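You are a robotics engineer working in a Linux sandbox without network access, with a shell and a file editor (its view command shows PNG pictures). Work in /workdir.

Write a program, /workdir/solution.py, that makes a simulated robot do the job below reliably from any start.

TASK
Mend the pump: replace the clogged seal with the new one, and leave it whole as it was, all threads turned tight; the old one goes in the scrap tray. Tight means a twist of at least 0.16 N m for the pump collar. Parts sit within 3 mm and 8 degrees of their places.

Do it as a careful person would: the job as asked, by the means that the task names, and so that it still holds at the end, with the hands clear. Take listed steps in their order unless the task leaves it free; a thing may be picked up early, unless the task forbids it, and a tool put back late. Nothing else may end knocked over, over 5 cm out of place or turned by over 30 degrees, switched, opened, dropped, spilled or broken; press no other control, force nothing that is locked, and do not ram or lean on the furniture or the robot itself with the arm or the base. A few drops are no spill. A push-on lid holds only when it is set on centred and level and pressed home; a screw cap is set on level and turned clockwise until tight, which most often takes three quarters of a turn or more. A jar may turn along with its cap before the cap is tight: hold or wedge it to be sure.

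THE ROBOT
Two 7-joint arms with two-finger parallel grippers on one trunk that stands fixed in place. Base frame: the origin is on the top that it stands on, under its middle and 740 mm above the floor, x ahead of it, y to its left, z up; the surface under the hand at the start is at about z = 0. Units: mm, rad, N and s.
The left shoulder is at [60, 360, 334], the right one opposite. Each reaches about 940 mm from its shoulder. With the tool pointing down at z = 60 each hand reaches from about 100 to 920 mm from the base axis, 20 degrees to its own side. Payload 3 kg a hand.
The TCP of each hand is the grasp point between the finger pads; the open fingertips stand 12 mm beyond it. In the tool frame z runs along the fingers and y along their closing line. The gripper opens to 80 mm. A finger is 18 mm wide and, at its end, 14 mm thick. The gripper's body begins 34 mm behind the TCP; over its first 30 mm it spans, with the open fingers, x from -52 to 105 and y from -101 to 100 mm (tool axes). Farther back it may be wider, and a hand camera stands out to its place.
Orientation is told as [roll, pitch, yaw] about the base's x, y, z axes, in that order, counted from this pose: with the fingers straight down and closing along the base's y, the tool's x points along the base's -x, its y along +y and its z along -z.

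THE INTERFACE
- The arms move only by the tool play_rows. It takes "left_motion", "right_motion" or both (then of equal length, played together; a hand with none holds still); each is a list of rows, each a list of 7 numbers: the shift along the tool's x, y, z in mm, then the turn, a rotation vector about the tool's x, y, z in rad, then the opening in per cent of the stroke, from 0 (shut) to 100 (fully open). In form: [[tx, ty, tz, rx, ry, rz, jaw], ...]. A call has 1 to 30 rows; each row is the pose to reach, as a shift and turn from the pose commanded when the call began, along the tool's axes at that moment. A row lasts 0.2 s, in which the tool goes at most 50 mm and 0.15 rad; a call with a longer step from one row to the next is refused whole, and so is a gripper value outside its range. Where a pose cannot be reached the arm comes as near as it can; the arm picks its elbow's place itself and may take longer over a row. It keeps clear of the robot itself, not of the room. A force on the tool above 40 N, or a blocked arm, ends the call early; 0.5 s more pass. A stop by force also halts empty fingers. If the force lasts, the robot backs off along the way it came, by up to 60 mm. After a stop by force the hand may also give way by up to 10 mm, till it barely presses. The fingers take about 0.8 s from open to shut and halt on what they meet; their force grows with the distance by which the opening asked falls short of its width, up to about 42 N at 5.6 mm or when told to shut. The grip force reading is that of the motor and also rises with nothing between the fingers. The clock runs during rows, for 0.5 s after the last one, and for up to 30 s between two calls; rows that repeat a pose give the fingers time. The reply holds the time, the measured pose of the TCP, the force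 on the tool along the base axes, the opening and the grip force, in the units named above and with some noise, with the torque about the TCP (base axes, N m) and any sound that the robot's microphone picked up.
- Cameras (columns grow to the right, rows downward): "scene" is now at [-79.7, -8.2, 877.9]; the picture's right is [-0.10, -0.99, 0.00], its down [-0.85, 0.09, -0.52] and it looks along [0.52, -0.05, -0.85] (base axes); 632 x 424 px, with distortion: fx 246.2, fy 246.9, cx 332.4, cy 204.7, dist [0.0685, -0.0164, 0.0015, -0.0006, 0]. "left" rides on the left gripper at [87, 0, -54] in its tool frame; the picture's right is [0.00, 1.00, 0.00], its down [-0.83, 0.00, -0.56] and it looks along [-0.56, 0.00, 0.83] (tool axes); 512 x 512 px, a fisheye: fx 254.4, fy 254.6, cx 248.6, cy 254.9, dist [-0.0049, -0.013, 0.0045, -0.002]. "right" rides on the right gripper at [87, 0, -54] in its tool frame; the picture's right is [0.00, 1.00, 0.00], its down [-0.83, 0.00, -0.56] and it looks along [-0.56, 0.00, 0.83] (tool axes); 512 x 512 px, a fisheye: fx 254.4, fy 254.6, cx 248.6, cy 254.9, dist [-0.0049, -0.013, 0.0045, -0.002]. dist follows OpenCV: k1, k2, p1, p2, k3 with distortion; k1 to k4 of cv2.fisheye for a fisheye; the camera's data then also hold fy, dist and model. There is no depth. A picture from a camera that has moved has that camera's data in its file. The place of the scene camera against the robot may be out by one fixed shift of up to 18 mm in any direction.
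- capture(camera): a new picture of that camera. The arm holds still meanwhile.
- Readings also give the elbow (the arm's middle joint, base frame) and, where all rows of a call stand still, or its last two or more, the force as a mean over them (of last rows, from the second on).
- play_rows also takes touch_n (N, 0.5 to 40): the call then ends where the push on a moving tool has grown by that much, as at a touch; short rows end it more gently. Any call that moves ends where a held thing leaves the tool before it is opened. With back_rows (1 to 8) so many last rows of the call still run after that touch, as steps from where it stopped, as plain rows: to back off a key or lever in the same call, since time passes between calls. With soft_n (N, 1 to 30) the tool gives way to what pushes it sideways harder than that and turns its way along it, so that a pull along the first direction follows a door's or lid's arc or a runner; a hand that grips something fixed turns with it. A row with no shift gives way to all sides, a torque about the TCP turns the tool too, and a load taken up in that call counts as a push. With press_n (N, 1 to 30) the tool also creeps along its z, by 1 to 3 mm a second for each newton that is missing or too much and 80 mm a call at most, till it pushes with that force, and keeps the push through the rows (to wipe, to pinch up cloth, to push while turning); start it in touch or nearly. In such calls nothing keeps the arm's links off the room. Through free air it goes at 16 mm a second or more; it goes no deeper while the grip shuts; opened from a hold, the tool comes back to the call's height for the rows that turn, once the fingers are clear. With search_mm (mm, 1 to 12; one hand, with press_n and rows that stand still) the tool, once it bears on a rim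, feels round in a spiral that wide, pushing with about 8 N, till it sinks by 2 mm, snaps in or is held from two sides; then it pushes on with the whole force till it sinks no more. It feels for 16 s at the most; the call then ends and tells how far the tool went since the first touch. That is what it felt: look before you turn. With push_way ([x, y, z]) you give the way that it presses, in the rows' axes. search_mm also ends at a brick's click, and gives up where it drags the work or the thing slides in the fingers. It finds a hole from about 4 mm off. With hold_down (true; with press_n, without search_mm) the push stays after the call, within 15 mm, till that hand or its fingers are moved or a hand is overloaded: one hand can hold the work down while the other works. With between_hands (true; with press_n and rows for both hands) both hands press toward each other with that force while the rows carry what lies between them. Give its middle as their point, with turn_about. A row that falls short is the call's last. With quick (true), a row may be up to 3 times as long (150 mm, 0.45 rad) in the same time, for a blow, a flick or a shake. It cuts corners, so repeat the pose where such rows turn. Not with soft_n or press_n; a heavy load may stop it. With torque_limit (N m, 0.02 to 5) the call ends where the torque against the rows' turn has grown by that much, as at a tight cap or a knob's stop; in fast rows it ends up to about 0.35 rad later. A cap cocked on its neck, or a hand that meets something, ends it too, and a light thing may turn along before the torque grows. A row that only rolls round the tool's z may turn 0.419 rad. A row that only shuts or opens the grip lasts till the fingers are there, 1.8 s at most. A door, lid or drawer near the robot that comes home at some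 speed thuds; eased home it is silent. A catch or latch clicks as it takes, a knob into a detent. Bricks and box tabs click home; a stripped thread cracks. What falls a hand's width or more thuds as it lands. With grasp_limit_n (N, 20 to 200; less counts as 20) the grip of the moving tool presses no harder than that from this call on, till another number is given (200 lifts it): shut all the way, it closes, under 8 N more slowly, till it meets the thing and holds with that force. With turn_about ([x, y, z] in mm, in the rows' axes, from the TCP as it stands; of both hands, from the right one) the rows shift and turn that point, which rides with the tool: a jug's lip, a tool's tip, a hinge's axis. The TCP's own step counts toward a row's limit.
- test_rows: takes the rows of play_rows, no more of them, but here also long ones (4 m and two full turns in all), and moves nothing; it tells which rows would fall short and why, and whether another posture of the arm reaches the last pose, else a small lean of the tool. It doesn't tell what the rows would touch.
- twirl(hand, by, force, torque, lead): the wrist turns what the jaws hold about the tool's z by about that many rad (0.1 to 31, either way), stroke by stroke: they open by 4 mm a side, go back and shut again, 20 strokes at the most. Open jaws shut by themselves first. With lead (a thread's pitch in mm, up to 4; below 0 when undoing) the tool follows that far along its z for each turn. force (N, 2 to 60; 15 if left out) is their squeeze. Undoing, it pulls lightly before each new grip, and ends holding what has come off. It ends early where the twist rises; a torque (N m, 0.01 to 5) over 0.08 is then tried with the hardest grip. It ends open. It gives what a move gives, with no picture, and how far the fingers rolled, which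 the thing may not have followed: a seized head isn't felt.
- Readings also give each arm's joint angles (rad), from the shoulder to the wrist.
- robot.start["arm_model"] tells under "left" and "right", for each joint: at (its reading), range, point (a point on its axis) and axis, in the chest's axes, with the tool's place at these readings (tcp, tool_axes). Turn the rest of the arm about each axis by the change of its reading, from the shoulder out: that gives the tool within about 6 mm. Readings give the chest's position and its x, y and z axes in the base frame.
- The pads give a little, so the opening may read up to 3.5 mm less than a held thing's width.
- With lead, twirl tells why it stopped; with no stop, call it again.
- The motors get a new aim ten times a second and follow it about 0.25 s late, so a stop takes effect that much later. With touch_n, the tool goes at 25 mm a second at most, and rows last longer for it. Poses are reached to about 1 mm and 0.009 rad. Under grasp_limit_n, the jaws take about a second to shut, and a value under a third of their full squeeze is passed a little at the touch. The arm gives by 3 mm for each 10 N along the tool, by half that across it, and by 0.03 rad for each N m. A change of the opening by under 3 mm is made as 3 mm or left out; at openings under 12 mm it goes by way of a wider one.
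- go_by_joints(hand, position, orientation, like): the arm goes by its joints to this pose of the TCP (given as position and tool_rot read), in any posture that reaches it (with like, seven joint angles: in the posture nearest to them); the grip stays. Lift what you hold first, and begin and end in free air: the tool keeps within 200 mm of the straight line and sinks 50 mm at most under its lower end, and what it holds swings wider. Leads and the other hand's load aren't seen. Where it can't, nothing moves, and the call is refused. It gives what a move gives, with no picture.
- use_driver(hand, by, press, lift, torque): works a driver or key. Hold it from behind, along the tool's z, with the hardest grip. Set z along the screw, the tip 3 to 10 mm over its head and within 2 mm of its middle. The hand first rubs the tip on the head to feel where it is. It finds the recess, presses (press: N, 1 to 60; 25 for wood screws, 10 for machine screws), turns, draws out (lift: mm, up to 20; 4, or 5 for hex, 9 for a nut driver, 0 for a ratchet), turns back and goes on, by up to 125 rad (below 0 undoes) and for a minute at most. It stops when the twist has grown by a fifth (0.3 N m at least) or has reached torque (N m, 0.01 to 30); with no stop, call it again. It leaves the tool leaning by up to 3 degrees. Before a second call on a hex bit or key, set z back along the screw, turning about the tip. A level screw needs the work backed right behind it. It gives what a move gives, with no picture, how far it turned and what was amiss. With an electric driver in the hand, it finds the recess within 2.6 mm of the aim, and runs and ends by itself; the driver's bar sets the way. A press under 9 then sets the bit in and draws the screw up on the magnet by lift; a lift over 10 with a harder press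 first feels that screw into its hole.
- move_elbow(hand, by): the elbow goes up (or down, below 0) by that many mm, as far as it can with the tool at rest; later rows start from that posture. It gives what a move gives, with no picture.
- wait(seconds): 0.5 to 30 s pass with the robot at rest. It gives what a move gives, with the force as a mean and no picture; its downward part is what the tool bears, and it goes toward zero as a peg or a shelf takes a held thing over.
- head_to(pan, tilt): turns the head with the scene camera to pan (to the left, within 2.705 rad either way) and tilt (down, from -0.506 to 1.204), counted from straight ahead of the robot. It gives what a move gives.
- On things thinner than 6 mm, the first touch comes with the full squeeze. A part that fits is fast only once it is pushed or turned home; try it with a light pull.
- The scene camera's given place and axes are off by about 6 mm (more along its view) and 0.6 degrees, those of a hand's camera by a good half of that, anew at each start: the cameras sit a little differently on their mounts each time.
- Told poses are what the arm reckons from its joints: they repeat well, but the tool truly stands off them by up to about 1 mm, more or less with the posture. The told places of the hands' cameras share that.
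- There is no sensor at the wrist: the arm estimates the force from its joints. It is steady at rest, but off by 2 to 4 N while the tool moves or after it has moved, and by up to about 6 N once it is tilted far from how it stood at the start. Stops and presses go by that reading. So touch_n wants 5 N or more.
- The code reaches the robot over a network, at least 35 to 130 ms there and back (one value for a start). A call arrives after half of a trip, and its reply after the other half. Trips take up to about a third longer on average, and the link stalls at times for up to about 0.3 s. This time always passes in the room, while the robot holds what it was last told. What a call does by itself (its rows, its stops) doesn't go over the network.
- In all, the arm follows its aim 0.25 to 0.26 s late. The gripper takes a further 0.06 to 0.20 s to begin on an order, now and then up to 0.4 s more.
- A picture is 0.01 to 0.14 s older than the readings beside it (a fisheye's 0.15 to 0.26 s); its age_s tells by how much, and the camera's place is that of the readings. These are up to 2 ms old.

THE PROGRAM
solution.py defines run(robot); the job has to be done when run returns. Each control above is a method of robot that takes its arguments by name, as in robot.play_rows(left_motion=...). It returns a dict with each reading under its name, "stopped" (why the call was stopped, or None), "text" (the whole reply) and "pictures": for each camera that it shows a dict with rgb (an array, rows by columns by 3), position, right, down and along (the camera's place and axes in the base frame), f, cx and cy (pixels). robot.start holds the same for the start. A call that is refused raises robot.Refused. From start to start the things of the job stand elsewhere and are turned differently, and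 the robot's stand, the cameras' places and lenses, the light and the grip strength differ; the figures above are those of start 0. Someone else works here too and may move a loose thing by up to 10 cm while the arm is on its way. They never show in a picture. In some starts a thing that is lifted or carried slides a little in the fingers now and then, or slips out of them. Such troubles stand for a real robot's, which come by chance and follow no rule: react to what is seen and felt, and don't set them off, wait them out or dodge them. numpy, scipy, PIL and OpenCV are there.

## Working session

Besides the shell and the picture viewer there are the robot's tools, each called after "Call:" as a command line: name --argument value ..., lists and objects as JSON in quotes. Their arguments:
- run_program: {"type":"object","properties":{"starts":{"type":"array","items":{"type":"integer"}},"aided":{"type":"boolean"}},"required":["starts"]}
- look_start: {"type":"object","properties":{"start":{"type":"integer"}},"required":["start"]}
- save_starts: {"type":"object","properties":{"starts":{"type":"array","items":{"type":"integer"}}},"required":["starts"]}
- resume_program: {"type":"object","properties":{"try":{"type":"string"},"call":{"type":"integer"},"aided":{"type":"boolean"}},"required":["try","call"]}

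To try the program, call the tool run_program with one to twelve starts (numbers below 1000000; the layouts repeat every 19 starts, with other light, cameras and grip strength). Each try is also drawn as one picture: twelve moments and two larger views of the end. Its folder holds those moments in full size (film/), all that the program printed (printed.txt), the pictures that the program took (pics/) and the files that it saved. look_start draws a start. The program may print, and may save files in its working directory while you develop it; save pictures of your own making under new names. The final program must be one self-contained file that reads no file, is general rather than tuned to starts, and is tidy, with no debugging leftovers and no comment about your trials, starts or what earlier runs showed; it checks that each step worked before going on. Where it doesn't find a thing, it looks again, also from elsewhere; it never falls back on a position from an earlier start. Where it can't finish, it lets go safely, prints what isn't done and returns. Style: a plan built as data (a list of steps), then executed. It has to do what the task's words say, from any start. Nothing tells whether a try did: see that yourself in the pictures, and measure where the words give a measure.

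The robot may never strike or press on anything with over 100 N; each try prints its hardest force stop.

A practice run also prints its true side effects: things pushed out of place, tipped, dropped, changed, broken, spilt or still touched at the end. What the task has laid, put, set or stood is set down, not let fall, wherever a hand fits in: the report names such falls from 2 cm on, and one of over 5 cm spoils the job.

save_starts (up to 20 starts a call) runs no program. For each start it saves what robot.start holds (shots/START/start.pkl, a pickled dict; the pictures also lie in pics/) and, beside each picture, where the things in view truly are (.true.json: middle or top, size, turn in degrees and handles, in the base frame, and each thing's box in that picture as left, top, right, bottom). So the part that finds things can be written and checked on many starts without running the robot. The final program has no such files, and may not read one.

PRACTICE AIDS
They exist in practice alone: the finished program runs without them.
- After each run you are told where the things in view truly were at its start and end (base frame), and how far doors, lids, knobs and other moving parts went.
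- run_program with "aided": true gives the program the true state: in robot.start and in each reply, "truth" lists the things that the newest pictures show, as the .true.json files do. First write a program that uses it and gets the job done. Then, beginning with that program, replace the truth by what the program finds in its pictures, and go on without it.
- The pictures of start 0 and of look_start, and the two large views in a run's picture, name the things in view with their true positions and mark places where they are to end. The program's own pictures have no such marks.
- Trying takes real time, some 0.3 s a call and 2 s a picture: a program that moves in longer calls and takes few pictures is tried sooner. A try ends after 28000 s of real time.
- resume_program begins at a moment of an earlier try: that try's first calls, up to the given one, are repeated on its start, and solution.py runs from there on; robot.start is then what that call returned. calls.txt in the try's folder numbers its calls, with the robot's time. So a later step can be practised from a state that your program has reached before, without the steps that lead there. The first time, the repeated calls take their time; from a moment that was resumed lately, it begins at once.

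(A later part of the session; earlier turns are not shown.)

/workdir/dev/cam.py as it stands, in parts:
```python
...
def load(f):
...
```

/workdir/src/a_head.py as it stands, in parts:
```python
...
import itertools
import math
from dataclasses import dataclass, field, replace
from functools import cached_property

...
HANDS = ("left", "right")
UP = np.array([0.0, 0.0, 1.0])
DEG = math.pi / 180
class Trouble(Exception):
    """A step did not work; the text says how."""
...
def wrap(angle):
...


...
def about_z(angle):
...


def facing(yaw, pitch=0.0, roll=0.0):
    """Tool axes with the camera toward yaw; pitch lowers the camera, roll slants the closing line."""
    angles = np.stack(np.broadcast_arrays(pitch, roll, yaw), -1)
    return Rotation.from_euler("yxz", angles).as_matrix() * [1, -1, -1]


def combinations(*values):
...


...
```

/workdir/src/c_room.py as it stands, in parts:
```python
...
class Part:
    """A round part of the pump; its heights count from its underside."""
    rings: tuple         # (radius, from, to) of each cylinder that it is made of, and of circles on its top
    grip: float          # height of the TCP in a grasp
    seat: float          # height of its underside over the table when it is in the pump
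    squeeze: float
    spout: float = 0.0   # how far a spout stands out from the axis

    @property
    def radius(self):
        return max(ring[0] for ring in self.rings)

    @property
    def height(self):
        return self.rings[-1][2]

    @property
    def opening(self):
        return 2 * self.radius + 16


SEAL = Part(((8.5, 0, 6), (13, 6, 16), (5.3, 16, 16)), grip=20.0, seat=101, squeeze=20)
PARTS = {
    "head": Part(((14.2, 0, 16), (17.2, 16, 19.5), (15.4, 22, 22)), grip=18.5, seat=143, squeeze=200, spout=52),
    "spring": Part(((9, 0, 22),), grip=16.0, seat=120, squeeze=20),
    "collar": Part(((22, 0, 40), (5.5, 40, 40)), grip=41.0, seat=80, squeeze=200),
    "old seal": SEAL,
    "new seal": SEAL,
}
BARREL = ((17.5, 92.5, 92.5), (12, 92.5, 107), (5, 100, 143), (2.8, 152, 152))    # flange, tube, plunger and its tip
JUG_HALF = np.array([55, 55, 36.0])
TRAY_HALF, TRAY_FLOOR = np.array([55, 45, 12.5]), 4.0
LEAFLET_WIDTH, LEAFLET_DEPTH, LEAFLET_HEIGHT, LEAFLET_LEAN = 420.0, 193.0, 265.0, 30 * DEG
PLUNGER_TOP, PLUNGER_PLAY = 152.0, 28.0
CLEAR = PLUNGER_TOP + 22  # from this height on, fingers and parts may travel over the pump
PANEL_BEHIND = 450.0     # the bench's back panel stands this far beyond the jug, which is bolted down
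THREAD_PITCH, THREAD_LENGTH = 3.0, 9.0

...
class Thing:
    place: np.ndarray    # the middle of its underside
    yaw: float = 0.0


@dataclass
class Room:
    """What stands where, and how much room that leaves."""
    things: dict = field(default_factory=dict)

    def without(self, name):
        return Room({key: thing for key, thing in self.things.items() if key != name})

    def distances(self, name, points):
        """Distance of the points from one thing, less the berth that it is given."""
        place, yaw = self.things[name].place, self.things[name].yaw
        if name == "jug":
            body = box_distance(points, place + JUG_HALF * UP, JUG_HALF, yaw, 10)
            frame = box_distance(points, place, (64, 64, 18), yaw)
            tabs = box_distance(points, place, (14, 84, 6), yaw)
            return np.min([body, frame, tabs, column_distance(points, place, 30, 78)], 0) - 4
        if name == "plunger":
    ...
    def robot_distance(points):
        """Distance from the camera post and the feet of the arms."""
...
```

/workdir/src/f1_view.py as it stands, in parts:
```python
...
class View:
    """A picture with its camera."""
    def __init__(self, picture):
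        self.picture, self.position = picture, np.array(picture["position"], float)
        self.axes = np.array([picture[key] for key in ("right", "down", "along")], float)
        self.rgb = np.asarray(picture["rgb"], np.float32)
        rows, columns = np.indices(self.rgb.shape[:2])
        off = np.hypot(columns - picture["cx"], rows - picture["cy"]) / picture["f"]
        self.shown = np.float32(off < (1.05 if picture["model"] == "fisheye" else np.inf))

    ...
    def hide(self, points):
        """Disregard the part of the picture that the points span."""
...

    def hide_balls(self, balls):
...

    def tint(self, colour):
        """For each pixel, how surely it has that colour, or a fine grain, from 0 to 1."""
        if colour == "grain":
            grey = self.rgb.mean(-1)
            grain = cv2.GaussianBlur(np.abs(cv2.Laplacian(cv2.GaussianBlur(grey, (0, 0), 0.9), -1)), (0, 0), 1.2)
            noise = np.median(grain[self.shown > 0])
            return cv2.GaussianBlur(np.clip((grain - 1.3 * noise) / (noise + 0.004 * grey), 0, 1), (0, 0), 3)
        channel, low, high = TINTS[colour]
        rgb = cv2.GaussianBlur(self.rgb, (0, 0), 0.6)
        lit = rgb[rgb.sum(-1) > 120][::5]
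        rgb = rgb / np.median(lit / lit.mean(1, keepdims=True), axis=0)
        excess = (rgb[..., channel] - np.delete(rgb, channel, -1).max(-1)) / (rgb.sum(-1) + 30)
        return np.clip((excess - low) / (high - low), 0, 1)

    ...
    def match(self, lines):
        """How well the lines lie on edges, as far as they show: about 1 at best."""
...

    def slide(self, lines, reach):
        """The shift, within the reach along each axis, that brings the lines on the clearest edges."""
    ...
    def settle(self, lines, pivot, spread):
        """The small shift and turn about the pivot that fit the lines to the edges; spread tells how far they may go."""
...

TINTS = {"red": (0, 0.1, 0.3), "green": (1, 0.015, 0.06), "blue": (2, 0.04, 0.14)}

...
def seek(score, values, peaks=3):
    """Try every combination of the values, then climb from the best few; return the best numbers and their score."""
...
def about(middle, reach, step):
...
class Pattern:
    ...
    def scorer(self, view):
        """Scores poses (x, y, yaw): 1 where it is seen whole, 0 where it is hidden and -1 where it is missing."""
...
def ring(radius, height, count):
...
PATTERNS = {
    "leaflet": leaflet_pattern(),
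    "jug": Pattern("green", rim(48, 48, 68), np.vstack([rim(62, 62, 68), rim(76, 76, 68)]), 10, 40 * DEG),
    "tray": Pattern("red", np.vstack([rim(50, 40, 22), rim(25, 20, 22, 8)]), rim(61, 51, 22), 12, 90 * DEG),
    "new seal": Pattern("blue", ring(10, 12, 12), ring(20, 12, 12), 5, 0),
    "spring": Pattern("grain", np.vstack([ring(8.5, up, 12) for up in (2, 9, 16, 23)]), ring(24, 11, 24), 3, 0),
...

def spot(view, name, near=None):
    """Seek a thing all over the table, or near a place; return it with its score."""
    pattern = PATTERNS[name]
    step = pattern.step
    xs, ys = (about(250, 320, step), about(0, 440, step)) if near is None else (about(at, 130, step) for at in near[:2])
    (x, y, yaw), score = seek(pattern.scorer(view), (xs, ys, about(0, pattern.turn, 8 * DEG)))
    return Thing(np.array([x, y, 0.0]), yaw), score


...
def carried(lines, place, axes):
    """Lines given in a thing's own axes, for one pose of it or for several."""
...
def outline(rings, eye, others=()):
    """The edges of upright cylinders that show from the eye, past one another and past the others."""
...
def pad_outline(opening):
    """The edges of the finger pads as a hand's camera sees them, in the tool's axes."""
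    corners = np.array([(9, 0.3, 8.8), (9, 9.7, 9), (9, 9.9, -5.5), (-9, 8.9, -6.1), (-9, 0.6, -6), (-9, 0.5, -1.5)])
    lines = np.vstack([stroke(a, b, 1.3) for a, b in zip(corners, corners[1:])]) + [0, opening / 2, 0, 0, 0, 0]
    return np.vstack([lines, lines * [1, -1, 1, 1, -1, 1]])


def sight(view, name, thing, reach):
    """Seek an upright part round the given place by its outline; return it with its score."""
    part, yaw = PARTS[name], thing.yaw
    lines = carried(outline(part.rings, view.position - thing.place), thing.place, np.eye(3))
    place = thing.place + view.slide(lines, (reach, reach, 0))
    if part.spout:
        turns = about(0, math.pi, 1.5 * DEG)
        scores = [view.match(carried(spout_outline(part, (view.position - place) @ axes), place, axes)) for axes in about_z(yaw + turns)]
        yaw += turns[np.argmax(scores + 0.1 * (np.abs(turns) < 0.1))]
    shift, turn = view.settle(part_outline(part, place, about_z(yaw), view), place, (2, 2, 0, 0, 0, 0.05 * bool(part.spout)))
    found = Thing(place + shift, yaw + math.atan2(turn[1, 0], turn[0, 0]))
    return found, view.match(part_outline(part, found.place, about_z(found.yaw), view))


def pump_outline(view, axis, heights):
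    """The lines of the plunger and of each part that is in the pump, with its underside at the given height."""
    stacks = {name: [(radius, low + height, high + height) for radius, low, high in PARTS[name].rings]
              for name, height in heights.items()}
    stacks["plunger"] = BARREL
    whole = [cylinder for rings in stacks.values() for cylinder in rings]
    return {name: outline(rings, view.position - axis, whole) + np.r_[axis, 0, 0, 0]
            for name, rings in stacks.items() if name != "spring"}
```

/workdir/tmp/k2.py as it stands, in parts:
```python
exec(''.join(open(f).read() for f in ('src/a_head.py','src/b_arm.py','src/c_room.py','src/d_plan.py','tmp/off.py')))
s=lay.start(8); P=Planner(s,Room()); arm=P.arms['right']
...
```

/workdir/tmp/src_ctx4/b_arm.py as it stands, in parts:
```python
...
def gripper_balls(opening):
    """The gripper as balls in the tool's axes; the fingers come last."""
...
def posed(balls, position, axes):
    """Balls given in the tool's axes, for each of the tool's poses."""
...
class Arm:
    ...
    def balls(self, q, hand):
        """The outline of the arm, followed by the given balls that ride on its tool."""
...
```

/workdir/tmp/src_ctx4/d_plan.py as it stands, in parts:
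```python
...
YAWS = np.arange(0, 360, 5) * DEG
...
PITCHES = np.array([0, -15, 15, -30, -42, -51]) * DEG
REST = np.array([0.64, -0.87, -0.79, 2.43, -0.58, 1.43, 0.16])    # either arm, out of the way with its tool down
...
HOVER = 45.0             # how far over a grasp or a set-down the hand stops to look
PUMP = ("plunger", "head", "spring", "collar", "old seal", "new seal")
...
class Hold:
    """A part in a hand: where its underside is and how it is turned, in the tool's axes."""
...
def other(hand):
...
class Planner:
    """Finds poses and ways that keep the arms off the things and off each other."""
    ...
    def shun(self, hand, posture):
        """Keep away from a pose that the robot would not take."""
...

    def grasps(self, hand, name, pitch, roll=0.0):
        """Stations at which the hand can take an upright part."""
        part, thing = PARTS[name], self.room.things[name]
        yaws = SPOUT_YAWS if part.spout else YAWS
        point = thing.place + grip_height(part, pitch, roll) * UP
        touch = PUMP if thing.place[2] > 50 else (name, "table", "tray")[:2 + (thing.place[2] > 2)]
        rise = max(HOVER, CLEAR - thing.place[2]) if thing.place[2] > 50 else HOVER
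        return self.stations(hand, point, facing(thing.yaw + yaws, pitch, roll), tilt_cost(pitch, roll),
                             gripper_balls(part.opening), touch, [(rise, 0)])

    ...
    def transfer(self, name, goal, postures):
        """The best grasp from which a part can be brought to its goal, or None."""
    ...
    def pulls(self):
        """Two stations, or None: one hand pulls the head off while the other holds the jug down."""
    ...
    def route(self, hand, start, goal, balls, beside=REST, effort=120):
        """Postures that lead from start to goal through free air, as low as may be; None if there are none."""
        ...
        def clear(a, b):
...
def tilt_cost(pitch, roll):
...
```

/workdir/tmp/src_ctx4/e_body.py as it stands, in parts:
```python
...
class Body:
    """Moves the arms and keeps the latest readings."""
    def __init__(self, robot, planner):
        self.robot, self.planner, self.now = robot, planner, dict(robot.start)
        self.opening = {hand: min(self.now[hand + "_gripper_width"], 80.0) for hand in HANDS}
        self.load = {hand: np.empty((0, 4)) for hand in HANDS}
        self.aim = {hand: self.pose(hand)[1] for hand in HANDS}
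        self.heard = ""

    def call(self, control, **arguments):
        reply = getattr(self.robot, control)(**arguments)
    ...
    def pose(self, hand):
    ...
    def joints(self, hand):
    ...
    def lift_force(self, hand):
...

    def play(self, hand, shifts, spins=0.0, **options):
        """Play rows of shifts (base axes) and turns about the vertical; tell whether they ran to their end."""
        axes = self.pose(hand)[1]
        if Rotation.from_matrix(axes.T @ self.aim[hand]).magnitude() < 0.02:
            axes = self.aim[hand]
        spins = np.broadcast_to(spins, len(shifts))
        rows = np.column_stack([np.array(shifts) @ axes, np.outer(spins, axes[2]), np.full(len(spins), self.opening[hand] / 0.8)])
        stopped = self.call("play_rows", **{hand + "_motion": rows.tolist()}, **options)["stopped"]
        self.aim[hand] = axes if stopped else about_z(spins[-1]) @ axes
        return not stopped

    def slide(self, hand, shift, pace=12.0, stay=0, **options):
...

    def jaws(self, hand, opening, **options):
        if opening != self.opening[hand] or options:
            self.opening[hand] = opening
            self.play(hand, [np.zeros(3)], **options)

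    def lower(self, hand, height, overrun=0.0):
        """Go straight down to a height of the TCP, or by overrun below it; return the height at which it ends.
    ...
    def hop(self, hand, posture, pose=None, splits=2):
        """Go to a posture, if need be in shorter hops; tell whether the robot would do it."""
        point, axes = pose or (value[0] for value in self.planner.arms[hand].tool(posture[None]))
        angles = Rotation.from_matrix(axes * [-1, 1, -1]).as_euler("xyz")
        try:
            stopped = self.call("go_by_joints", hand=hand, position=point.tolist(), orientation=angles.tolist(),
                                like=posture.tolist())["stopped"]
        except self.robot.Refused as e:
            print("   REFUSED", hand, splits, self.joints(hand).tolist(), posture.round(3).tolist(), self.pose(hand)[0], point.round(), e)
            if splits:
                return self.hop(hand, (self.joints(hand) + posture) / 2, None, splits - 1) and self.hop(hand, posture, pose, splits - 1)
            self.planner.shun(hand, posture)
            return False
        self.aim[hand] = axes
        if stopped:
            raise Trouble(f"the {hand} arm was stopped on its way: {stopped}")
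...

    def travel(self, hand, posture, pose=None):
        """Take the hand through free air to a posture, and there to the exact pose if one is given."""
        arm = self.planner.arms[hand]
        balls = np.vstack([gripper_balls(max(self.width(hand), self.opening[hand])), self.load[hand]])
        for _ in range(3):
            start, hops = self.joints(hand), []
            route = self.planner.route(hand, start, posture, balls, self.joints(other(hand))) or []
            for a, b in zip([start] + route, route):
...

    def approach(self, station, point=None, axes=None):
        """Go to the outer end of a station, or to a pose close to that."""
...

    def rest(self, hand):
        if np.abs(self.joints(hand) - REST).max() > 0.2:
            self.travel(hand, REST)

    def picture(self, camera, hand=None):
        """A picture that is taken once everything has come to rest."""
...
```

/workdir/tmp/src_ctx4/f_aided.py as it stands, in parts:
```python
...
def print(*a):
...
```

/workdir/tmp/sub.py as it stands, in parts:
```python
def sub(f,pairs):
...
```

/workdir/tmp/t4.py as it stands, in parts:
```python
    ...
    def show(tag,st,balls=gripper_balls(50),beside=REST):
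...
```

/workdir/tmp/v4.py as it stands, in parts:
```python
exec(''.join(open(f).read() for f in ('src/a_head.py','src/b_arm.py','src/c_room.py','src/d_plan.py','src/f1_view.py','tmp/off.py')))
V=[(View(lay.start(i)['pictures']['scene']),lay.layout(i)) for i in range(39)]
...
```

```bash
cd /workdir; cp -r src tmp/src_ctx5; cat > tmp/ed1.py <<'EOF'
exec(open('tmp/sub.py').read())
sub('src/a_head.py',[("import math\nfrom dataclasses","import math\nfrom contextlib import suppress\nfrom dataclasses")])
sub('src/c_room.py',[
("    squeeze: float\n","    squeeze: float\n    proud: float = 0.0   # how much higher it rests there before it is pressed or turned home\n"),
("seat=143, squeeze=200, spout=52)","seat=143, squeeze=200,\n                 proud=6.5, spout=52)"),
("seat=80, squeeze=200)","seat=80, squeeze=200, proud=9.0)"),
("BARREL = ((17.5, 92.5, 92.5), (12, 92.5, 107), (5, 100, 143), (2.8, 152, 152))    # flange, tube, plunger and its tip",
 "BARREL = ((17.5, 91, 92.5), (12, 92.5, 107), (9.5, 107, 107),    # flange, tube and bore\n          (5, 100, 143), (2.8, 152, 152))                        # plunger and its tip"),
("THREAD_PITCH, THREAD_LENGTH = 3.0, 9.0","LEAD = 3.0 / math.tau    # how far the collar's thread rises for each rad"),
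("""    yaw: float = 0.0


@dataclass
class Room""","""    yaw: float = 0.0

    @property
    def site(self):
        \"\"\"What a part stands on.\"\"\"
        return "pump" if self.place[2] > 50 else "tray" if self.place[2] > 2 else "table"


@dataclass
class Room"""),
("""    def distances(self, name, points):""","""    def floor(self, place):
        \"\"\"The place on the table, or in the tray, that lies under the given one.\"\"\"
        place = place * [1, 1, 0]
        return place + TRAY_FLOOR * UP * (self.distances("tray", place + TRAY_HALF * UP) < -12)

    def distances(self, name, points):"""),
])
sub('src/d_plan.py',[
("""        touch = PUMP if thing.place[2] > 50 else (name, "table", "tray")[:2 + (thing.place[2] > 2)]
        rise = max(HOVER, CLEAR - thing.place[2]) if thing.place[2] > 50 else HOVER
""","""        touch = PUMP if thing.site == "pump" else (name, "table", thing.site)
        rise = max(HOVER, CLEAR - thing.place[2]) if thing.site == "pump" else HOVER
"""),
("""    def grasps(self, hand, name, pitch, roll=0.0):""","""    def lookouts(self, place, balls):
        \"\"\"Stations from which a hand's camera looks down on a place, each from another side; balls go by hand.\"\"\"
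        x, y, z, yaw, pitch = combinations((-70, 0, 70), (-70, 0, 70), (70, 120, 190), YAWS[::3], PITCHES[:4])
        offsets, best = np.column_stack([x, y, z]), {}
        costs = np.linalg.norm(offsets - (70 if place[2] else 120) * UP, axis=1) / 3 + tilt_cost(pitch, 0) / 2
        chosen = costs + self.random.uniform(0, 60, len(costs)) < 60
        found = [station for hand in HANDS for station in self.stations(
            hand, place + offsets[chosen], facing(yaw, pitch)[chosen], costs[chosen], balls[hand], (), [], tries=800)]
        for station in sorted(found, key=lambda station: station.cost):
            best.setdefault(tuple(station.axes[:2, 0] > 0), station)
        return list(best.values())

    def grasps(self, hand, name, pitch, roll=0.0):"""),
])
sub('src/e_body.py',[
("""        self.heard = ""

""","""        self.perch = {hand: 0.0 for hand in HANDS}    # the height at which each hand was last in free air
        self.heard = ""

"""),
("""    def play(self, hand, shifts""","""    def balls(self, hand):
        \"\"\"The gripper and its load, in the tool's axes.\"\"\"
        return np.vstack([gripper_balls(max(self.width(hand), self.opening[hand])), self.load[hand]])

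    def play(self, hand, shifts"""),
("""        stopped = self.call("play_rows", **{hand + "_motion": rows.tolist()}, **options)["stopped"]
        self.aim[hand] = axes if stopped else about_z(spins[-1]) @ axes
        return not stopped
""","""        reply = self.call("play_rows", **{hand + "_motion": rows.tolist()}, **options)
        self.aim[hand] = axes if reply["stopped"] else about_z(spins[-1]) @ axes
        if "out of reach" in reply["text"]:
            self.planner.shun(hand, self.joints(hand))
            raise Trouble(f"the {hand} arm does not reach that far")
        return not reply["stopped"]
"""),
("""    def jaws(self, hand""","""    def rise_to(self, hand, height, **options):
        if height > self.pose(hand)[0][2] + 1:
            self.slide(hand, (height - self.pose(hand)[0][2]) * UP, **options)

    def spin(self, hand, angle, rise=0.0, pace=0.14, **options):
        \"\"\"Turn the hand about the vertical; tell how far it went and whether it ran to its end.\"\"\"
        before = self.pose(hand)[1]
        shares = np.linspace(0, 1, 2 + int(abs(angle) / pace))[1:]
        free = self.play(hand, np.outer(shares, rise * UP), shares * angle, **options)
        return angle / 2 + wrap(heading(self.pose(hand)[1] @ before.T) - angle / 2), free

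    def jaws(self, hand"""),
("""        except self.robot.Refused as e:
            print("   REFUSED", hand, splits, self.joints(hand).tolist(), posture.round(3).tolist(), self.pose(hand)[0], point.round(), e)
""","""        except self.robot.Refused:
"""),
("""        self.aim[hand] = axes
        if stopped:""","""        self.aim[hand], self.perch[hand] = axes, self.pose(hand)[0][2]
        if stopped:"""),
("""        balls = np.vstack([gripper_balls(max(self.width(hand), self.opening[hand])), self.load[hand]])
        for _ in range(3):""","""        for _ in range(3):"""),
("route = self.planner.route(hand, start, posture, balls, self","route = self.planner.route(hand, start, posture, self.balls(hand), self"),
("""    def rest(self, hand):
        if np.abs(self.joints(hand) - REST).max() > 0.2:
            self.travel(hand, REST)

    def picture(self, camera, hand=None):""","""    def rest(self, *hands):
        \"\"\"Take arms out of the way; where the other arm bars the way, that one goes first.\"\"\"
        for hand in hands:
            start, beside = self.joints(hand), self.joints(other(hand))
            if np.abs(start - REST).max() > 0.2:
                barred = not self.planner.route(hand, start, REST, self.balls(hand), beside, effort=0)
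                if barred and np.abs(beside - REST).max() > 0.2:
                    self.travel(other(hand), REST)
                self.travel(hand, REST)

    def picture(self, camera):"""),
])
sub('src/a_head.py',[("def facing(",'''def heading(axes):
    """The way that the first of the axes points, seen from above."""
    return math.atan2(axes[1, 0], axes[0, 0])


def facing(''')])
sub('src/f1_view.py',[
("""        self.rgb = np.asarray(picture["rgb"], np.float32)
""","""        self.rgb, self.tints = np.asarray(picture["rgb"], np.float32), {}
"""),
("""        if colour == "grain":
            grey = self.rgb.mean(-1)
            grain = cv2.GaussianBlur(np.abs(cv2.Laplacian(cv2.GaussianBlur(grey, (0, 0), 0.9), -1)), (0, 0), 1.2)
            noise = np.median(grain[self.shown > 0])
            return cv2.GaussianBlur(np.clip((grain - 1.3 * noise) / (noise + 0.004 * grey), 0, 1), (0, 0), 3)
        channel, low, high = TINTS[colour]
""","""        if colour not in self.tints:
            self.tints[colour] = self.grain() if colour == "grain" else self.hue(*HUES[colour])
        return self.tints[colour]

    def grain(self):
        grey = self.rgb.mean(-1)
        grain = cv2.GaussianBlur(np.abs(cv2.Laplacian(cv2.GaussianBlur(grey, (0, 0), 0.9), -1)), (0, 0), 1.2)
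        noise = np.median(grain[self.shown > 0])
        return cv2.GaussianBlur(np.clip((grain - 1.3 * noise) / (noise + 0.004 * grey), 0, 1), (0, 0), 3)

    def hue(self, channel, low, high):
"""),
("TINTS = {","HUES = {"),
("""def spot(view, name, near=None):
    \"\"\"Seek a thing all over the table, or near a place; return it with its score.\"\"\"
    pattern = PATTERNS[name]
    step = pattern.step
    xs, ys = (about(250, 320, step), about(0, 440, step)) if near is None else (about(at, 130, step) for at in near[:2])
    (x, y, yaw), score = seek(pattern.scorer(view), (xs, ys, about(0, pattern.turn, 8 * DEG)))
    return Thing(np.array([x, y, 0.0]), yaw), score
""","""def spot(view, name, middle, reach):
    \"\"\"Seek a thing round a place by its pattern; return it with its score.\"\"\"
    pattern = PATTERNS[name]
    xs, ys = (about(at, far, pattern.step) for at, far in zip(middle, np.broadcast_to(reach, 2)))
    (x, y, yaw), score = seek(pattern.scorer(view), (xs, ys, about(0, pattern.turn, 8 * DEG)))
    return Thing(np.array([x, y, 0.0]), yaw), score


def shows(view, name, thing):
    \"\"\"The score of a thing's pattern just where the thing is thought to be.\"\"\"
    return PATTERNS[name].scorer(view)(np.array([[*thing.place[:2], thing.yaw]]))[0]
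"""),
("corners = np.array([(9, 0.3, 8.8), (9, 9.7, 9), (9, 9.9, -5.5), (-9, 8.9, -6.1), (-9, 0.6, -6), (-9, 0.5, -1.5)])",
 "corners = np.array([(8.6, 0.3, 9.1), (8.6, 9.7, 9.3), (8.6, 9.9, -5.2),\n                        (-9.4, 8.9, -5.8), (-9.4, 0.6, -5.7), (-9.4, 0.5, -1.2)])"),
("yaw + math.atan2(turn[1, 0], turn[0, 0]))","yaw + heading(turn))"),
("""    \"\"\"The lines of the plunger and of each part that is in the pump, with its underside at the given height.\"\"\"
    stacks = {name: [(radius, low + height, high + height) for radius, low, high in PARTS[name].rings]
              for name, height in heights.items()}
    stacks["plunger"] = BARREL
    whole = [cylinder for rings in stacks.values() for cylinder in rings]
    return {name: outline(rings, view.position - axis, whole) + np.r_[axis, 0, 0, 0]
            for name, rings in stacks.items() if name != "spring"}
""","""    \"\"\"The edges of the barrel and of the parts that are in the pump, with their undersides at the given heights.\"\"\"
    solid, spring = list(BARREL), []
    for name, height in heights.items():
        (spring if name == "spring" else solid).extend(np.add(PARTS[name].rings, (0, height, height)).tolist())
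    return carried(outline(solid, view.position - axis, spring), axis, np.eye(3))
"""),
])
EOF
python3 tmp/ed1.py
cat > src/f2_eyes.py <<'EOF'
# ------------------------------------------------------------------ finding the things

HEAD_TURNS = ((0.0, 1.15), (0.35, 1.0), (-0.35, 1.0))
TABLE_MIDDLE, TABLE_REACH = (250, 0), (320, 440)
STRAY = 125.0            # how far round its last place a thing is sought
SURE_AFAR = {"jug": 0.3, "tray": 0.55, "new seal": 0.55, "leaflet": 0.2}
SURE_NEAR = {"jug": 0.28, "tray": 0.4, "head": 0.38, "spring": 0.47, "collar": 0.47, "old seal": 0.45, "new seal": 0.45}


class Eyes:
    """Finds the things: roughly with the scene camera, and exactly with the cameras on the hands."""

    def __init__(self, body, room):
        self.body, self.room = body, room
        self.mounts = {}                  # place and axes of each hand's camera, in the tool's axes
        self.afar = {}                    # the things as the scene camera last saw them
        self.scene_shift = np.zeros(3)    # what its places are out by
        self.mirages = []                 # places where a part was seen, but the fingers found none

    def calibrate(self, hand):
        """Find how a hand's camera sits, by the finger pads that it sees."""
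        for opening in (80, 65, 50):
            self.body.jaws(hand, opening)
            view, (point, axes) = View(self.body.picture(hand)), self.body.pose(hand)
            view.position, view.axes = (view.position - point) @ axes, view.axes @ axes
            lines = pad_outline(self.body.width(hand))
            view.position = view.position - view.slide(lines, (12, 8, 15))
            for _ in range(2):
                shift, turn = view.settle(lines, view.position, (3, 2, 4, 0.006, 0.006, 0.006))
                view.position, view.axes = view.position - shift @ turn, view.axes @ turn
            if view.match(lines) > 0.65:
                self.mounts[hand] = view.position, view.axes
                return
        raise Trouble(f"the {hand} camera does not show the fingers")

    def overview(self):
        """A picture of the scene without the arms."""
        view = View(self.body.picture("scene"))
        for hand, arm in self.body.planner.arms.items():
            view.hide_balls(arm.balls(self.body.joints(hand)[None], self.body.balls(hand))[0] + [0, 0, 0, 10])
        return view

    def close_view(self, hand, hold):
        """A picture from a hand, without the gripper and what it holds."""
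        view, (point, axes) = View(self.body.picture(hand)), self.body.pose(hand)
        place, turn = self.mounts[hand]
        view.position, view.axes = point + axes @ place, turn @ axes.T
        view.hide_balls(posed(gripper_balls(self.body.width(hand)), point[None], axes[None])[0])
        if hold and hold.hand == hand:
            part = PARTS[hold.name]
            hull = np.vstack([ring(part.radius + 1, height, 16) for height in (-3, part.height)])
            view.hide(point + (hold.place + hull @ hold.axes.T) @ axes.T)
        return view

    def survey(self):
        """Seek the things all over the table, turning the head for those that do not show."""
        for pan, tilt in HEAD_TURNS:
            self.body.call("head_to", pan=pan, tilt=tilt)
            view = self.overview()
            for name in SURE_AFAR.keys() - self.afar.keys():
                thing, score = spot(view, name, TABLE_MIDDLE, TABLE_REACH)
                if score > SURE_AFAR[name]:
                    self.afar[name] = thing
            if len(self.afar) == len(SURE_AFAR):
                break
        missing = SURE_AFAR.keys() - self.afar.keys() - {"leaflet"}
        if missing:
            raise Trouble(f"there is no {' and no '.join(sorted(missing))} to be seen")
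        self.correct(np.zeros(3))

    def correct(self, shift):
        """Enter what the scene camera saw in the room, put right by the shift."""
        self.scene_shift = shift
        self.room.things.update({name: Thing(thing.place + shift, thing.yaw) for name, thing in self.afar.items()})

    def glance(self):
        """See from afar whether loose things were moved; enter and name those that were."""
        view, moved = self.overview(), []
        for name in sorted(self.afar.keys() - {"jug"}):
            known = self.afar[name]
            found, score = spot(view, name, known.place, STRAY)
            if score > max(shows(view, name, known) + 0.3, SURE_AFAR[name]) and math.dist(found.place, known.place) > 8:
                self.afar[name], self.room.things[name] = found, Thing(found.place + self.scene_shift, found.yaw)
                moved.append(name)
        return moved

    def pump(self, view, reach):
        """Where the pump's axis is, or None if too little of it shows."""
        heights = {name: thing.place[2] for name, thing in self.room.things.items() if thing.site == "pump"}
        axis = self.room.things["jug"].place
        axis = axis + view.slide(pump_outline(view, axis, heights), (reach, reach, 0))
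        for _ in range(2):
            axis = axis + view.settle(pump_outline(view, axis, heights), axis, (2, 2, 0, 0, 0, 0))[0]
        return axis if view.match(pump_outline(view, axis, heights)) > SURE_NEAR["jug"] else None

    def tray(self, view):
        found, score = spot(view, "tray", self.room.things["tray"].place, STRAY)
        return found if score > SURE_NEAR["tray"] else None

    def part(self, view, name):
        """Seek an upright part where it is thought to be, and then round about; None if it does not show."""
        known = self.room.things[name]
        found, score = self.candidate(view, name, known, 12)
        if score < SURE_NEAR[name] + 0.12:
            tiles = itertools.product(about(0, STRAY - 25, 50), about(0, STRAY - 25, 50), [0])
            found, score = max([(found, score + 0.05)] + [
                self.candidate(view, name, Thing(self.room.floor(known.place + tile), known.yaw), 25) for tile in tiles],
                key=lambda candidate: candidate[1])
        return Thing(self.room.floor(found.place), found.yaw) if score > SURE_NEAR[name] else None

    def candidate(self, view, name, near, reach):
        """What looks most like a part within reach of a place, and its score: 0 where it cannot be that part."""
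        found, score = spot(view, name, near.place, reach) if name == "spring" else sight(view, name, near, reach)
        room, middle = self.room.without(name).without("tray"), found.place + 10 * UP
        taken = min(room.robot_distance(middle) + 20, *(room.distances(thing, middle) + 12 * (thing == "leaflet") for thing in room.things)) < 0
        mirage = any(math.dist(found.place, place) < 8 for place in self.mirages)
        miscoloured = PARTS[name] is SEAL and (shows(view, "new seal", found) > -0.3) != (name == "new seal")
        return found, score * (not (taken or mirage or miscoloured))


EOF
cat > src/g_job.py <<'EOF'
# ------------------------------------------------------------------ the job

PROBES = ((0, 0), (2.5, 0), (-2.5, 0), (0, 2.5), (0, -2.5))    # tried in turn where a part misses the plunger
TWIST = 0.45             # N m; well over what counts as tight, as the reading is rough


class Job:
    """The skills that the plan is made of. Each can be begun again after trouble."""

    def __init__(self, robot):
        self.room = Room({"unseen": Thing((LEAFLET_HEIGHT + 15) * UP), "panel": Thing(np.array([490.0, 0, 0]))})
        self.planner = Planner(robot.start, self.room)
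        self.body = Body(robot, self.planner)
        self.eyes = Eyes(self.body, self.room)
        self.things, self.hold = self.room.things, None
        self.lost = {"jug"}    # the things whose places are a guess

    # looking round

    def survey(self):
        body = self.body
        for hand in HANDS:
            body.rise_to(hand, 400, pace=35)
        body.rest(*sorted(HANDS, key=lambda hand: -abs(body.pose(hand)[0][1])))
        for hand in HANDS:
            self.eyes.calibrate(hand)
        self.eyes.survey()
        del self.things["unseen"]
        jug = self.things["jug"]
        self.things["plunger"] = Thing(jug.place)
        self.things["panel"] = Thing(jug.place + [PANEL_BEHIND, 0, 0])
        for name in ("old seal", "collar", "spring", "head"):
            self.things[name] = Thing(jug.place + PARTS[name].seat * UP, jug.yaw + math.pi)

    def find_pump(self):
        """Look at the pump from close by, and put right what the scene camera made of all places."""
        self.search("jug")
        self.eyes.correct(self.things["jug"].place - self.eyes.afar["jug"].place)

    def glance(self):
        moved = self.eyes.glance()
        if moved:
            raise Trouble(f"the {moved[0]} has been moved")

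    def see(self, hand, name):
        """Look at a thing with a hand's camera and enter where it is; tell whether it shows."""
        view = self.eyes.close_view(hand, self.hold)
        if name == "jug" or self.things[name].site == "pump":
            return self.see_pump(view)
        found = self.eyes.tray(view) if name == "tray" else self.eyes.part(view, name)
        if found:
            self.things[name] = found
            self.lost.discard(name)
        return bool(found)

    def see_pump(self, view):
        axis = self.eyes.pump(view, 30 if "jug" in self.lost else 5)
        if axis is None:
            return False
        self.lost.discard("jug")
        for name, thing in self.things.items():
            if name in ("jug", "plunger") or thing.site == "pump":
                thing.place = axis + thing.place[2] * UP
                if name == "head":
                    thing.yaw = sight(view, name, thing, 0)[0].yaw
        return True

    def search(self, name):
        """Look for a thing from all sides of the place where it was last known to be."""
        body = self.body
        for side in range(4):
            self.eyes.glance()
            place = self.things[name].place * [1, 1, 0] + PLUNGER_TOP * UP * (name == "jug")
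            for station in self.planner.lookouts(place, {hand: body.balls(hand) for hand in HANDS})[side:][:1]:
                body.rest(other(station.hand))
                body.approach(station)
                if self.see(station.hand, name):
                    return
        raise Trouble(f"the {name} is nowhere to be seen")

    def confirm(self, hand, name):
        """See a thing from where the hand is; only the pump, which is bolted down, may be hidden."""
        if not self.see(hand, name) and self.things[name].site != "pump":
            self.lost.add(name)
            raise Trouble(f"the {name} is not where it was")

    # holding

    def come_over(self, station, name):
        """Bring the open fingers round a part, by sight; the station moves with what is seen."""
        body, hand = self.body, station.hand
        body.rest(other(hand))
        self.glance()
        body.jaws(hand, PARTS[name].opening)
        body.approach(station)
        self.close_in(station, name)

    def close_in(self, station, name):
        body, hand = self.body, station.hand
        for _ in range(3):
            before = replace(self.things[name])
            self.confirm(hand, name)
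            shift = self.things[name].place - before.place
            if np.linalg.norm(shift) > 15 or PARTS[name].spout and abs(wrap(self.things[name].yaw - before.yaw)) > 15 * DEG:
                raise Trouble(f"the {name} has been moved")
            station.point = station.point + shift
            body.approach(station)
            if np.linalg.norm(shift) < 4:
                break
        if body.lower(hand, station.point[2]) > station.point[2] + 2.5:
            raise Trouble(f"the fingers met something over the {name}")

    def close_on(self, hand, name):
        part, body = PARTS[name], self.body
        body.jaws(hand, 0, grasp_limit_n=part.squeeze)
        width = body.width(hand)
        if not -4 < width - 2 * part.radius < 3:
            body.jaws(hand, part.opening)
            if width < 12:
                self.eyes.mirages.append(self.things[name].place)
                self.things[name] = Thing(self.room.floor(self.things[name].place))
                self.lost.add(name)
            raise Trouble(f"the fingers closed to {width:.0f} mm on the {name}")

    def take_up(self, hand, name):
        """From here on the part counts as being in the hand."""
        thing, (point, axes) = self.things.pop(name), self.body.pose(hand)
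        self.hold = Hold(name, hand, axes.T @ (thing.place - point) * [1, 0, 1], axes.T @ about_z(thing.yaw))
        self.body.load[hand] = self.hold.balls()
        self.eyes.afar.pop(name, None)
        self.lost.discard(name)

    def held_thing(self):
        point, axes = self.body.pose(self.hold.hand)
        return Thing(point + axes @ self.hold.place, heading(axes @ self.hold.axes))

    def let_go(self):
        """Open the fingers; from here on the part counts as resting on what is under it."""
        hold, part, thing, axis = self.hold, PARTS[self.hold.name], self.held_thing(), self.things["jug"].place
        on_plunger = math.dist(thing.place[:2], axis[:2]) < 8
        self.things[hold.name] = Thing(axis + (part.seat + part.proud) * UP if on_plunger else self.room.floor(thing.place), thing.yaw)
        self.hold, self.body.load[hold.hand] = None, np.empty((0, 4))
        self.body.jaws(hold.hand, part.opening - 4)

    def check_hold(self):
        hold = self.hold
        if hold and self.body.width(hold.hand) < 2 * PARTS[hold.name].radius - 5:
            self.lost.add(hold.name)
            self.let_go()
            raise Trouble(f"the {hold.name} slipped out of the fingers")

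    def lift_out(self):
        """Lift the held part clear of the plunger or the table."""
        thing = self.held_thing()
        rise = max(CLEAR - thing.place[2], 10) if thing.site == "pump" else HOVER - 5
        self.body.slide(self.hold.hand, rise * UP, pace=6)
        self.check_hold()

    # taking and putting

    def bring(self, name, goal):
        """Bring a part to the table, the tray or the pump, if need be with a new grasp on the way."""
        for _ in range(4):
            if self.hold is None:
                if self.things[name].site == goal and (name not in self.lost or goal == "tray"):
                    return
                self.pick(name, goal)
            self.put(goal)
        raise Trouble(f"the {name} does not get to the {goal}")

    def pick(self, name, goal):
        """Take a part in a grasp from which it can go to its goal, or else to a better place on the table."""
        if name in self.lost and self.things[name].site != "pump":
            self.search(name)
        postures = {hand: self.body.joints(hand) for hand in HANDS}
        grasp = self.planner.transfer(name, goal, postures) or self.planner.transfer(name, "table", postures)
        if grasp is None:
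            raise Trouble(f"no hand gets at the {name}")
        self.come_over(grasp, name)
        self.close_on(grasp.hand, name)
        self.take_up(grasp.hand, name)
        self.lift_out()

    def carry(self, goal):
        """Take the held part over its goal, or else over a place on the table; return the station, and which it is."""
        hold, body = self.hold, self.body
        if goal in self.lost:
            self.search(goal)
        body.rest(other(hold.hand))
        self.eyes.glance()
        for goal in (goal, goal, "table"):
            station = self.planner.set_down(hold, goal, body.joints(hold.hand))
            if station:
                body.approach(station)
                self.check_hold()
                return station, goal
        raise Trouble(f"there is no place for the {hold.name}")

    def put(self, goal):
        body, hand, name = self.body, self.hold.hand, self.hold.name
        station, goal = self.carry(goal)
        if goal != "pump":
            self.set_down(station, goal)
        elif not self.fit(station):
            self.put("table")
            return
        self.let_go()
        if goal == "pump" and name == "head":
            self.things[name].place[2] = PARTS[name].seat
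        body.rise_to(hand, max(station.point[2] + HOVER, (CLEAR + 12) * (goal == "pump")))
        if goal != "tray":
            self.confirm(hand, name)

    def set_down(self, station, goal):
        """Lower the held part until the table or the tray bears it."""
        if goal == "tray":
            before = self.things["tray"].place
            self.confirm(station.hand, "tray")
            shift = self.things["tray"].place - before
            if np.linalg.norm(shift) > 15:
                raise Trouble("the tray has been moved")
            station.point = station.point + shift
            self.body.approach(station)
        reached = self.body.lower(station.hand, station.point[2], overrun=6)
        self.check_hold()
        if reached > station.point[2] + 12:
            raise Trouble(f"something is in the way of the {self.hold.name}")

    def fit(self, station):
        """Thread the held part over the plunger, down to where it rests; tell whether it got there."""
        body, hand, part = self.body, station.hand, PARTS[self.hold.name]
        start, rests = PLUNGER_TOP + 12, part.seat + part.proud
        body.slide(hand, (start - self.held_thing().place[2]) * UP)
        self.see(hand, "jug")
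        point = self.things["jug"].place - station.axes @ self.hold.place
        for probe in PROBES:
            body.approach(station, point + about_z(heading(station.axes)) @ [*probe, start])
            reached = body.lower(hand, point[2] + rests, overrun=3) - point[2]
            self.check_hold()
            if reached < rests + 8 and (not part.spout or self.press_home(hand)):
                return True
            body.rise_to(hand, point[2] + start, pace=6)
        self.lift_out()
        return False

    def press_home(self, hand):
        """Press the head down; tell whether it snapped on."""
        body = self.body
        body.heard = ""
        for _ in range(12):
            body.slide(hand, -2 * UP, pace=1, stay=2)
            if "snap" in body.heard or body.lift_force(hand) > 33:
                break
        body.slide(hand, 0.3 * max(body.lift_force(hand) - 3, 0) * UP, pace=2, stay=1)
        return "snap" in body.heard

    # the head and the collar

    def pull_head(self):
        """One hand pulls the head off the plunger, while the other holds the jug down."""
        body, pair = self.body, self.planner.pulls()
        if pair is None:
            raise Trouble("the hands find no room to pull the head off")
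        puller, holder = pair
        hand, helper, jug = puller.hand, holder.hand, self.things["jug"].place
        body.rest(helper, hand)
        self.glance()
        body.jaws(helper, 0)
        body.approach(holder)
        body.jaws(hand, PARTS["head"].opening)
        body.approach(puller)
        self.close_in(puller, "head")
        self.close_on(hand, "head")
        self.things["plunger"].yaw = self.things["head"].yaw
        self.take_up(hand, "head")
        off = False
        try:
            body.slide(hand, PLUNGER_PLAY * UP, pace=3, touch_n=7)
            shoulder = holder.point + self.things["jug"].place - jug
            body.slide(helper, shoulder + 14 * UP - body.pose(helper)[0], pace=8, touch_n=8)
            body.lower(helper, shoulder[2] - 3, overrun=12)
            off = any(self.tug(hand, helper, push) for push in (22, 30))
            if off:
                body.slide(hand, 8 * UP, pace=3, touch_n=7)
            body.slide(helper, 20 * UP, pace=6)
            body.slide(helper, 20 * UP - 40 * holder.axes[:, 2])
        finally:
            if not off:
                body.lower(hand, puller.point[2])
                self.let_go()
                self.things["head"].place[2] = PARTS["head"].seat
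        if not off:
            raise Trouble("the head does not come off")

    def tug(self, hand, helper, push):
        """Pull upward, no harder than the jug is held down; tell whether the head popped off."""
        body = self.body
        body.play(helper, np.zeros((8, 3)), press_n=push, hold_down=True, push_way=(-body.pose(helper)[1][2]).tolist())
        body.heard = ""
        for _ in range(10):
            body.slide(hand, 2.5 * UP, pace=1.25, stay=2)
            if "pop" in body.heard or body.lift_force(hand) < -push - 5:
                break
        return "pop" in body.heard

    def over_collar(self):
        """Bring the fingers round the collar, where a hand can turn it far; return that station."""
        stations = [station for station in map(self.planner.strokes, HANDS) if station and station.sweep > 0.6]
        if not stations:
            raise Trouble("no hand can turn the collar")
        station = min(stations, key=lambda station: station.cost)
        station.point = self.things["collar"].place + PARTS["collar"].grip * UP
        self.come_over(station, "collar")
        return station

    def unscrew(self):
        """Turn the collar anticlockwise, stroke by stroke, until it follows a light pull."""
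        if self.hold:
            return
        body, part, station = self.body, PARTS["collar"], self.over_collar()
        hand, collar, top = station.hand, self.things["collar"], part.seat + part.proud
        for _ in range(math.ceil(5 * math.tau / station.sweep)):
            self.close_on(hand, "collar")
            angle, _ = body.spin(hand, station.sweep, min(station.sweep * LEAD, top + 1 - collar.place[2]))
            collar.place[2] = min(collar.place[2] + angle * LEAD, top + 1)
            if collar.place[2] > top - 1:
                height = body.pose(hand)[0][2]
                if body.slide(hand, 7 * UP, pace=1, stay=2, touch_n=6) and body.lift_force(hand) > -5:
                    collar.place[2] = body.pose(hand)[0][2] - part.grip
                    self.take_up(hand, "collar")
                    self.lift_out()
                    return
                body.slide(hand, (height - body.pose(hand)[0][2]) * UP, pace=2)
            body.jaws(hand, part.opening - 6)
            body.spin(hand, -angle, pace=0.4)
        raise Trouble("the collar does not come off")

    def tighten(self):
        """Turn the collar clockwise until it has stood the twist three times running, at the foot of its thread."""
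        self.bring("collar", "pump")
        body, part, station = self.body, PARTS["collar"], self.over_collar()
        hand, collar, angle, stalls = station.hand, self.things["collar"], -station.sweep, 0
        body.slide(hand, -UP)
        for stroke in range(6 + math.ceil(4 * math.tau / station.sweep)):
            body.spin(hand, -angle, pace=0.4)
            self.close_on(hand, "collar")
            if stroke == 0:
                body.slide(hand, -1.5 * UP)
            sweep, pace = (0.5, 0.02) if stalls else (station.sweep, 0.14)
            sink = np.clip(body.pose(hand)[0][2] - part.seat - part.grip + 1, 0, sweep * LEAD)
            angle, free = body.spin(hand, -sweep, -sink, pace, torque_limit=TWIST)
            collar.place[2] = max(collar.place[2] + angle * LEAD, part.seat)
            body.jaws(hand, part.opening - 6)
            stalls = 0 if free else stalls + 1
            if stalls == 3:
                break
        body.rise_to(hand, CLEAR + 16)
        if stalls < 3:
            raise Trouble("the collar does not get tight")
        if collar.place[2] > part.seat + 2:
            self.unscrew()
            self.put("table")
            raise Trouble("the collar jammed on its thread")
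        collar.place[2] = part.seat

    # the end

    def check_spout(self):
        def straight():
            return abs(wrap(self.things["head"].yaw - self.things["plunger"].yaw)) < 8 * DEG

        if not straight():
            self.search("jug")
        if not straight():
            raise Trouble("the spout does not point as it did")

    def clear_hands(self):
        self.eyes.glance()
        self.body.rest(*HANDS)

    def back_off(self):
        """After trouble, open the fingers that carry nothing and go back up into free air."""
        with suppress(Trouble):
            self.check_hold()
        for hand in HANDS:
            with suppress(Trouble):
                carrying = self.hold and self.hold.hand == hand
                if not carrying and self.body.opening[hand] < self.body.width(hand) - 5:
                    self.body.jaws(hand, min(self.body.width(hand) + 12, 80))
                self.body.rise_to(hand, self.body.perch[hand], pace=6)

    def give_up(self):
        """Set down what is held, on the table or else on what is under it, and take the hands clear."""
        if self.hold:
            with suppress(Trouble):
                self.put("table")
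        if self.hold:
            with suppress(Trouble):
                self.body.lower(self.hold.hand, PARTS[self.hold.name].grip)
            self.let_go()
        self.back_off()
        with suppress(Trouble):
            self.clear_hands()


PLAN = [
    ("look over the table", Job.survey),
    ("find the pump", Job.find_pump),
    ("pull the head off", Job.pull_head),
    ("set the head aside", Job.bring, "head", "table"),
    ("set the spring aside", Job.bring, "spring", "table"),
    ("unscrew the collar", Job.unscrew),
    ("set the collar aside", Job.bring, "collar", "table"),
    ("put the clogged seal in the scrap tray", Job.bring, "old seal", "tray"),
    ("fit the new seal", Job.bring, "new seal", "pump"),
    ("set the collar on", Job.bring, "collar", "pump"),
    ("turn the collar tight", Job.tighten),
    ("put the spring back", Job.bring, "spring", "pump"),
    ("press the head on", Job.bring, "head", "pump"),
    ("check the spout", Job.check_spout),
    ("take the hands clear", Job.clear_hands),
]
ATTEMPTS = 6


def carry_out(job, title, skill, *arguments):
    """Do one step of the plan, beginning it anew after trouble; tell whether it got done."""
    for _ in range(ATTEMPTS):
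        try:
            skill(job, *arguments)
            print(f"{title}: done")
            return True
        except (Trouble, job.body.robot.Refused) as trouble:
            print(f"{title}: {trouble}")
            job.back_off()
    return False


def run(robot):
    job = Job(robot)
    for index, step in enumerate(PLAN):
        if not carry_out(job, *step):
            job.give_up()
            print("Not done:", "; ".join(title for title, *_ in PLAN[index:]))
            return
    print("The pump is mended.")
EOF
cat > mk.sh <<'EOF'
#!/bin/bash
cd /workdir; cat src/a_head.py src/b_arm.py src/c_room.py src/d_plan.py src/e_body.py src/f1_view.py src/f2_eyes.py src/g_job.py "$@" > solution.py; python3 -m py_compile solution.py && wc -l solution.py
EOF
./mk.sh; python3 -m pyflakes solution.py 2>&1 | head; grep -n "THREAD_" solution.py
```

```text
1672 solution.py
python3.13: No module named pyflakes
```

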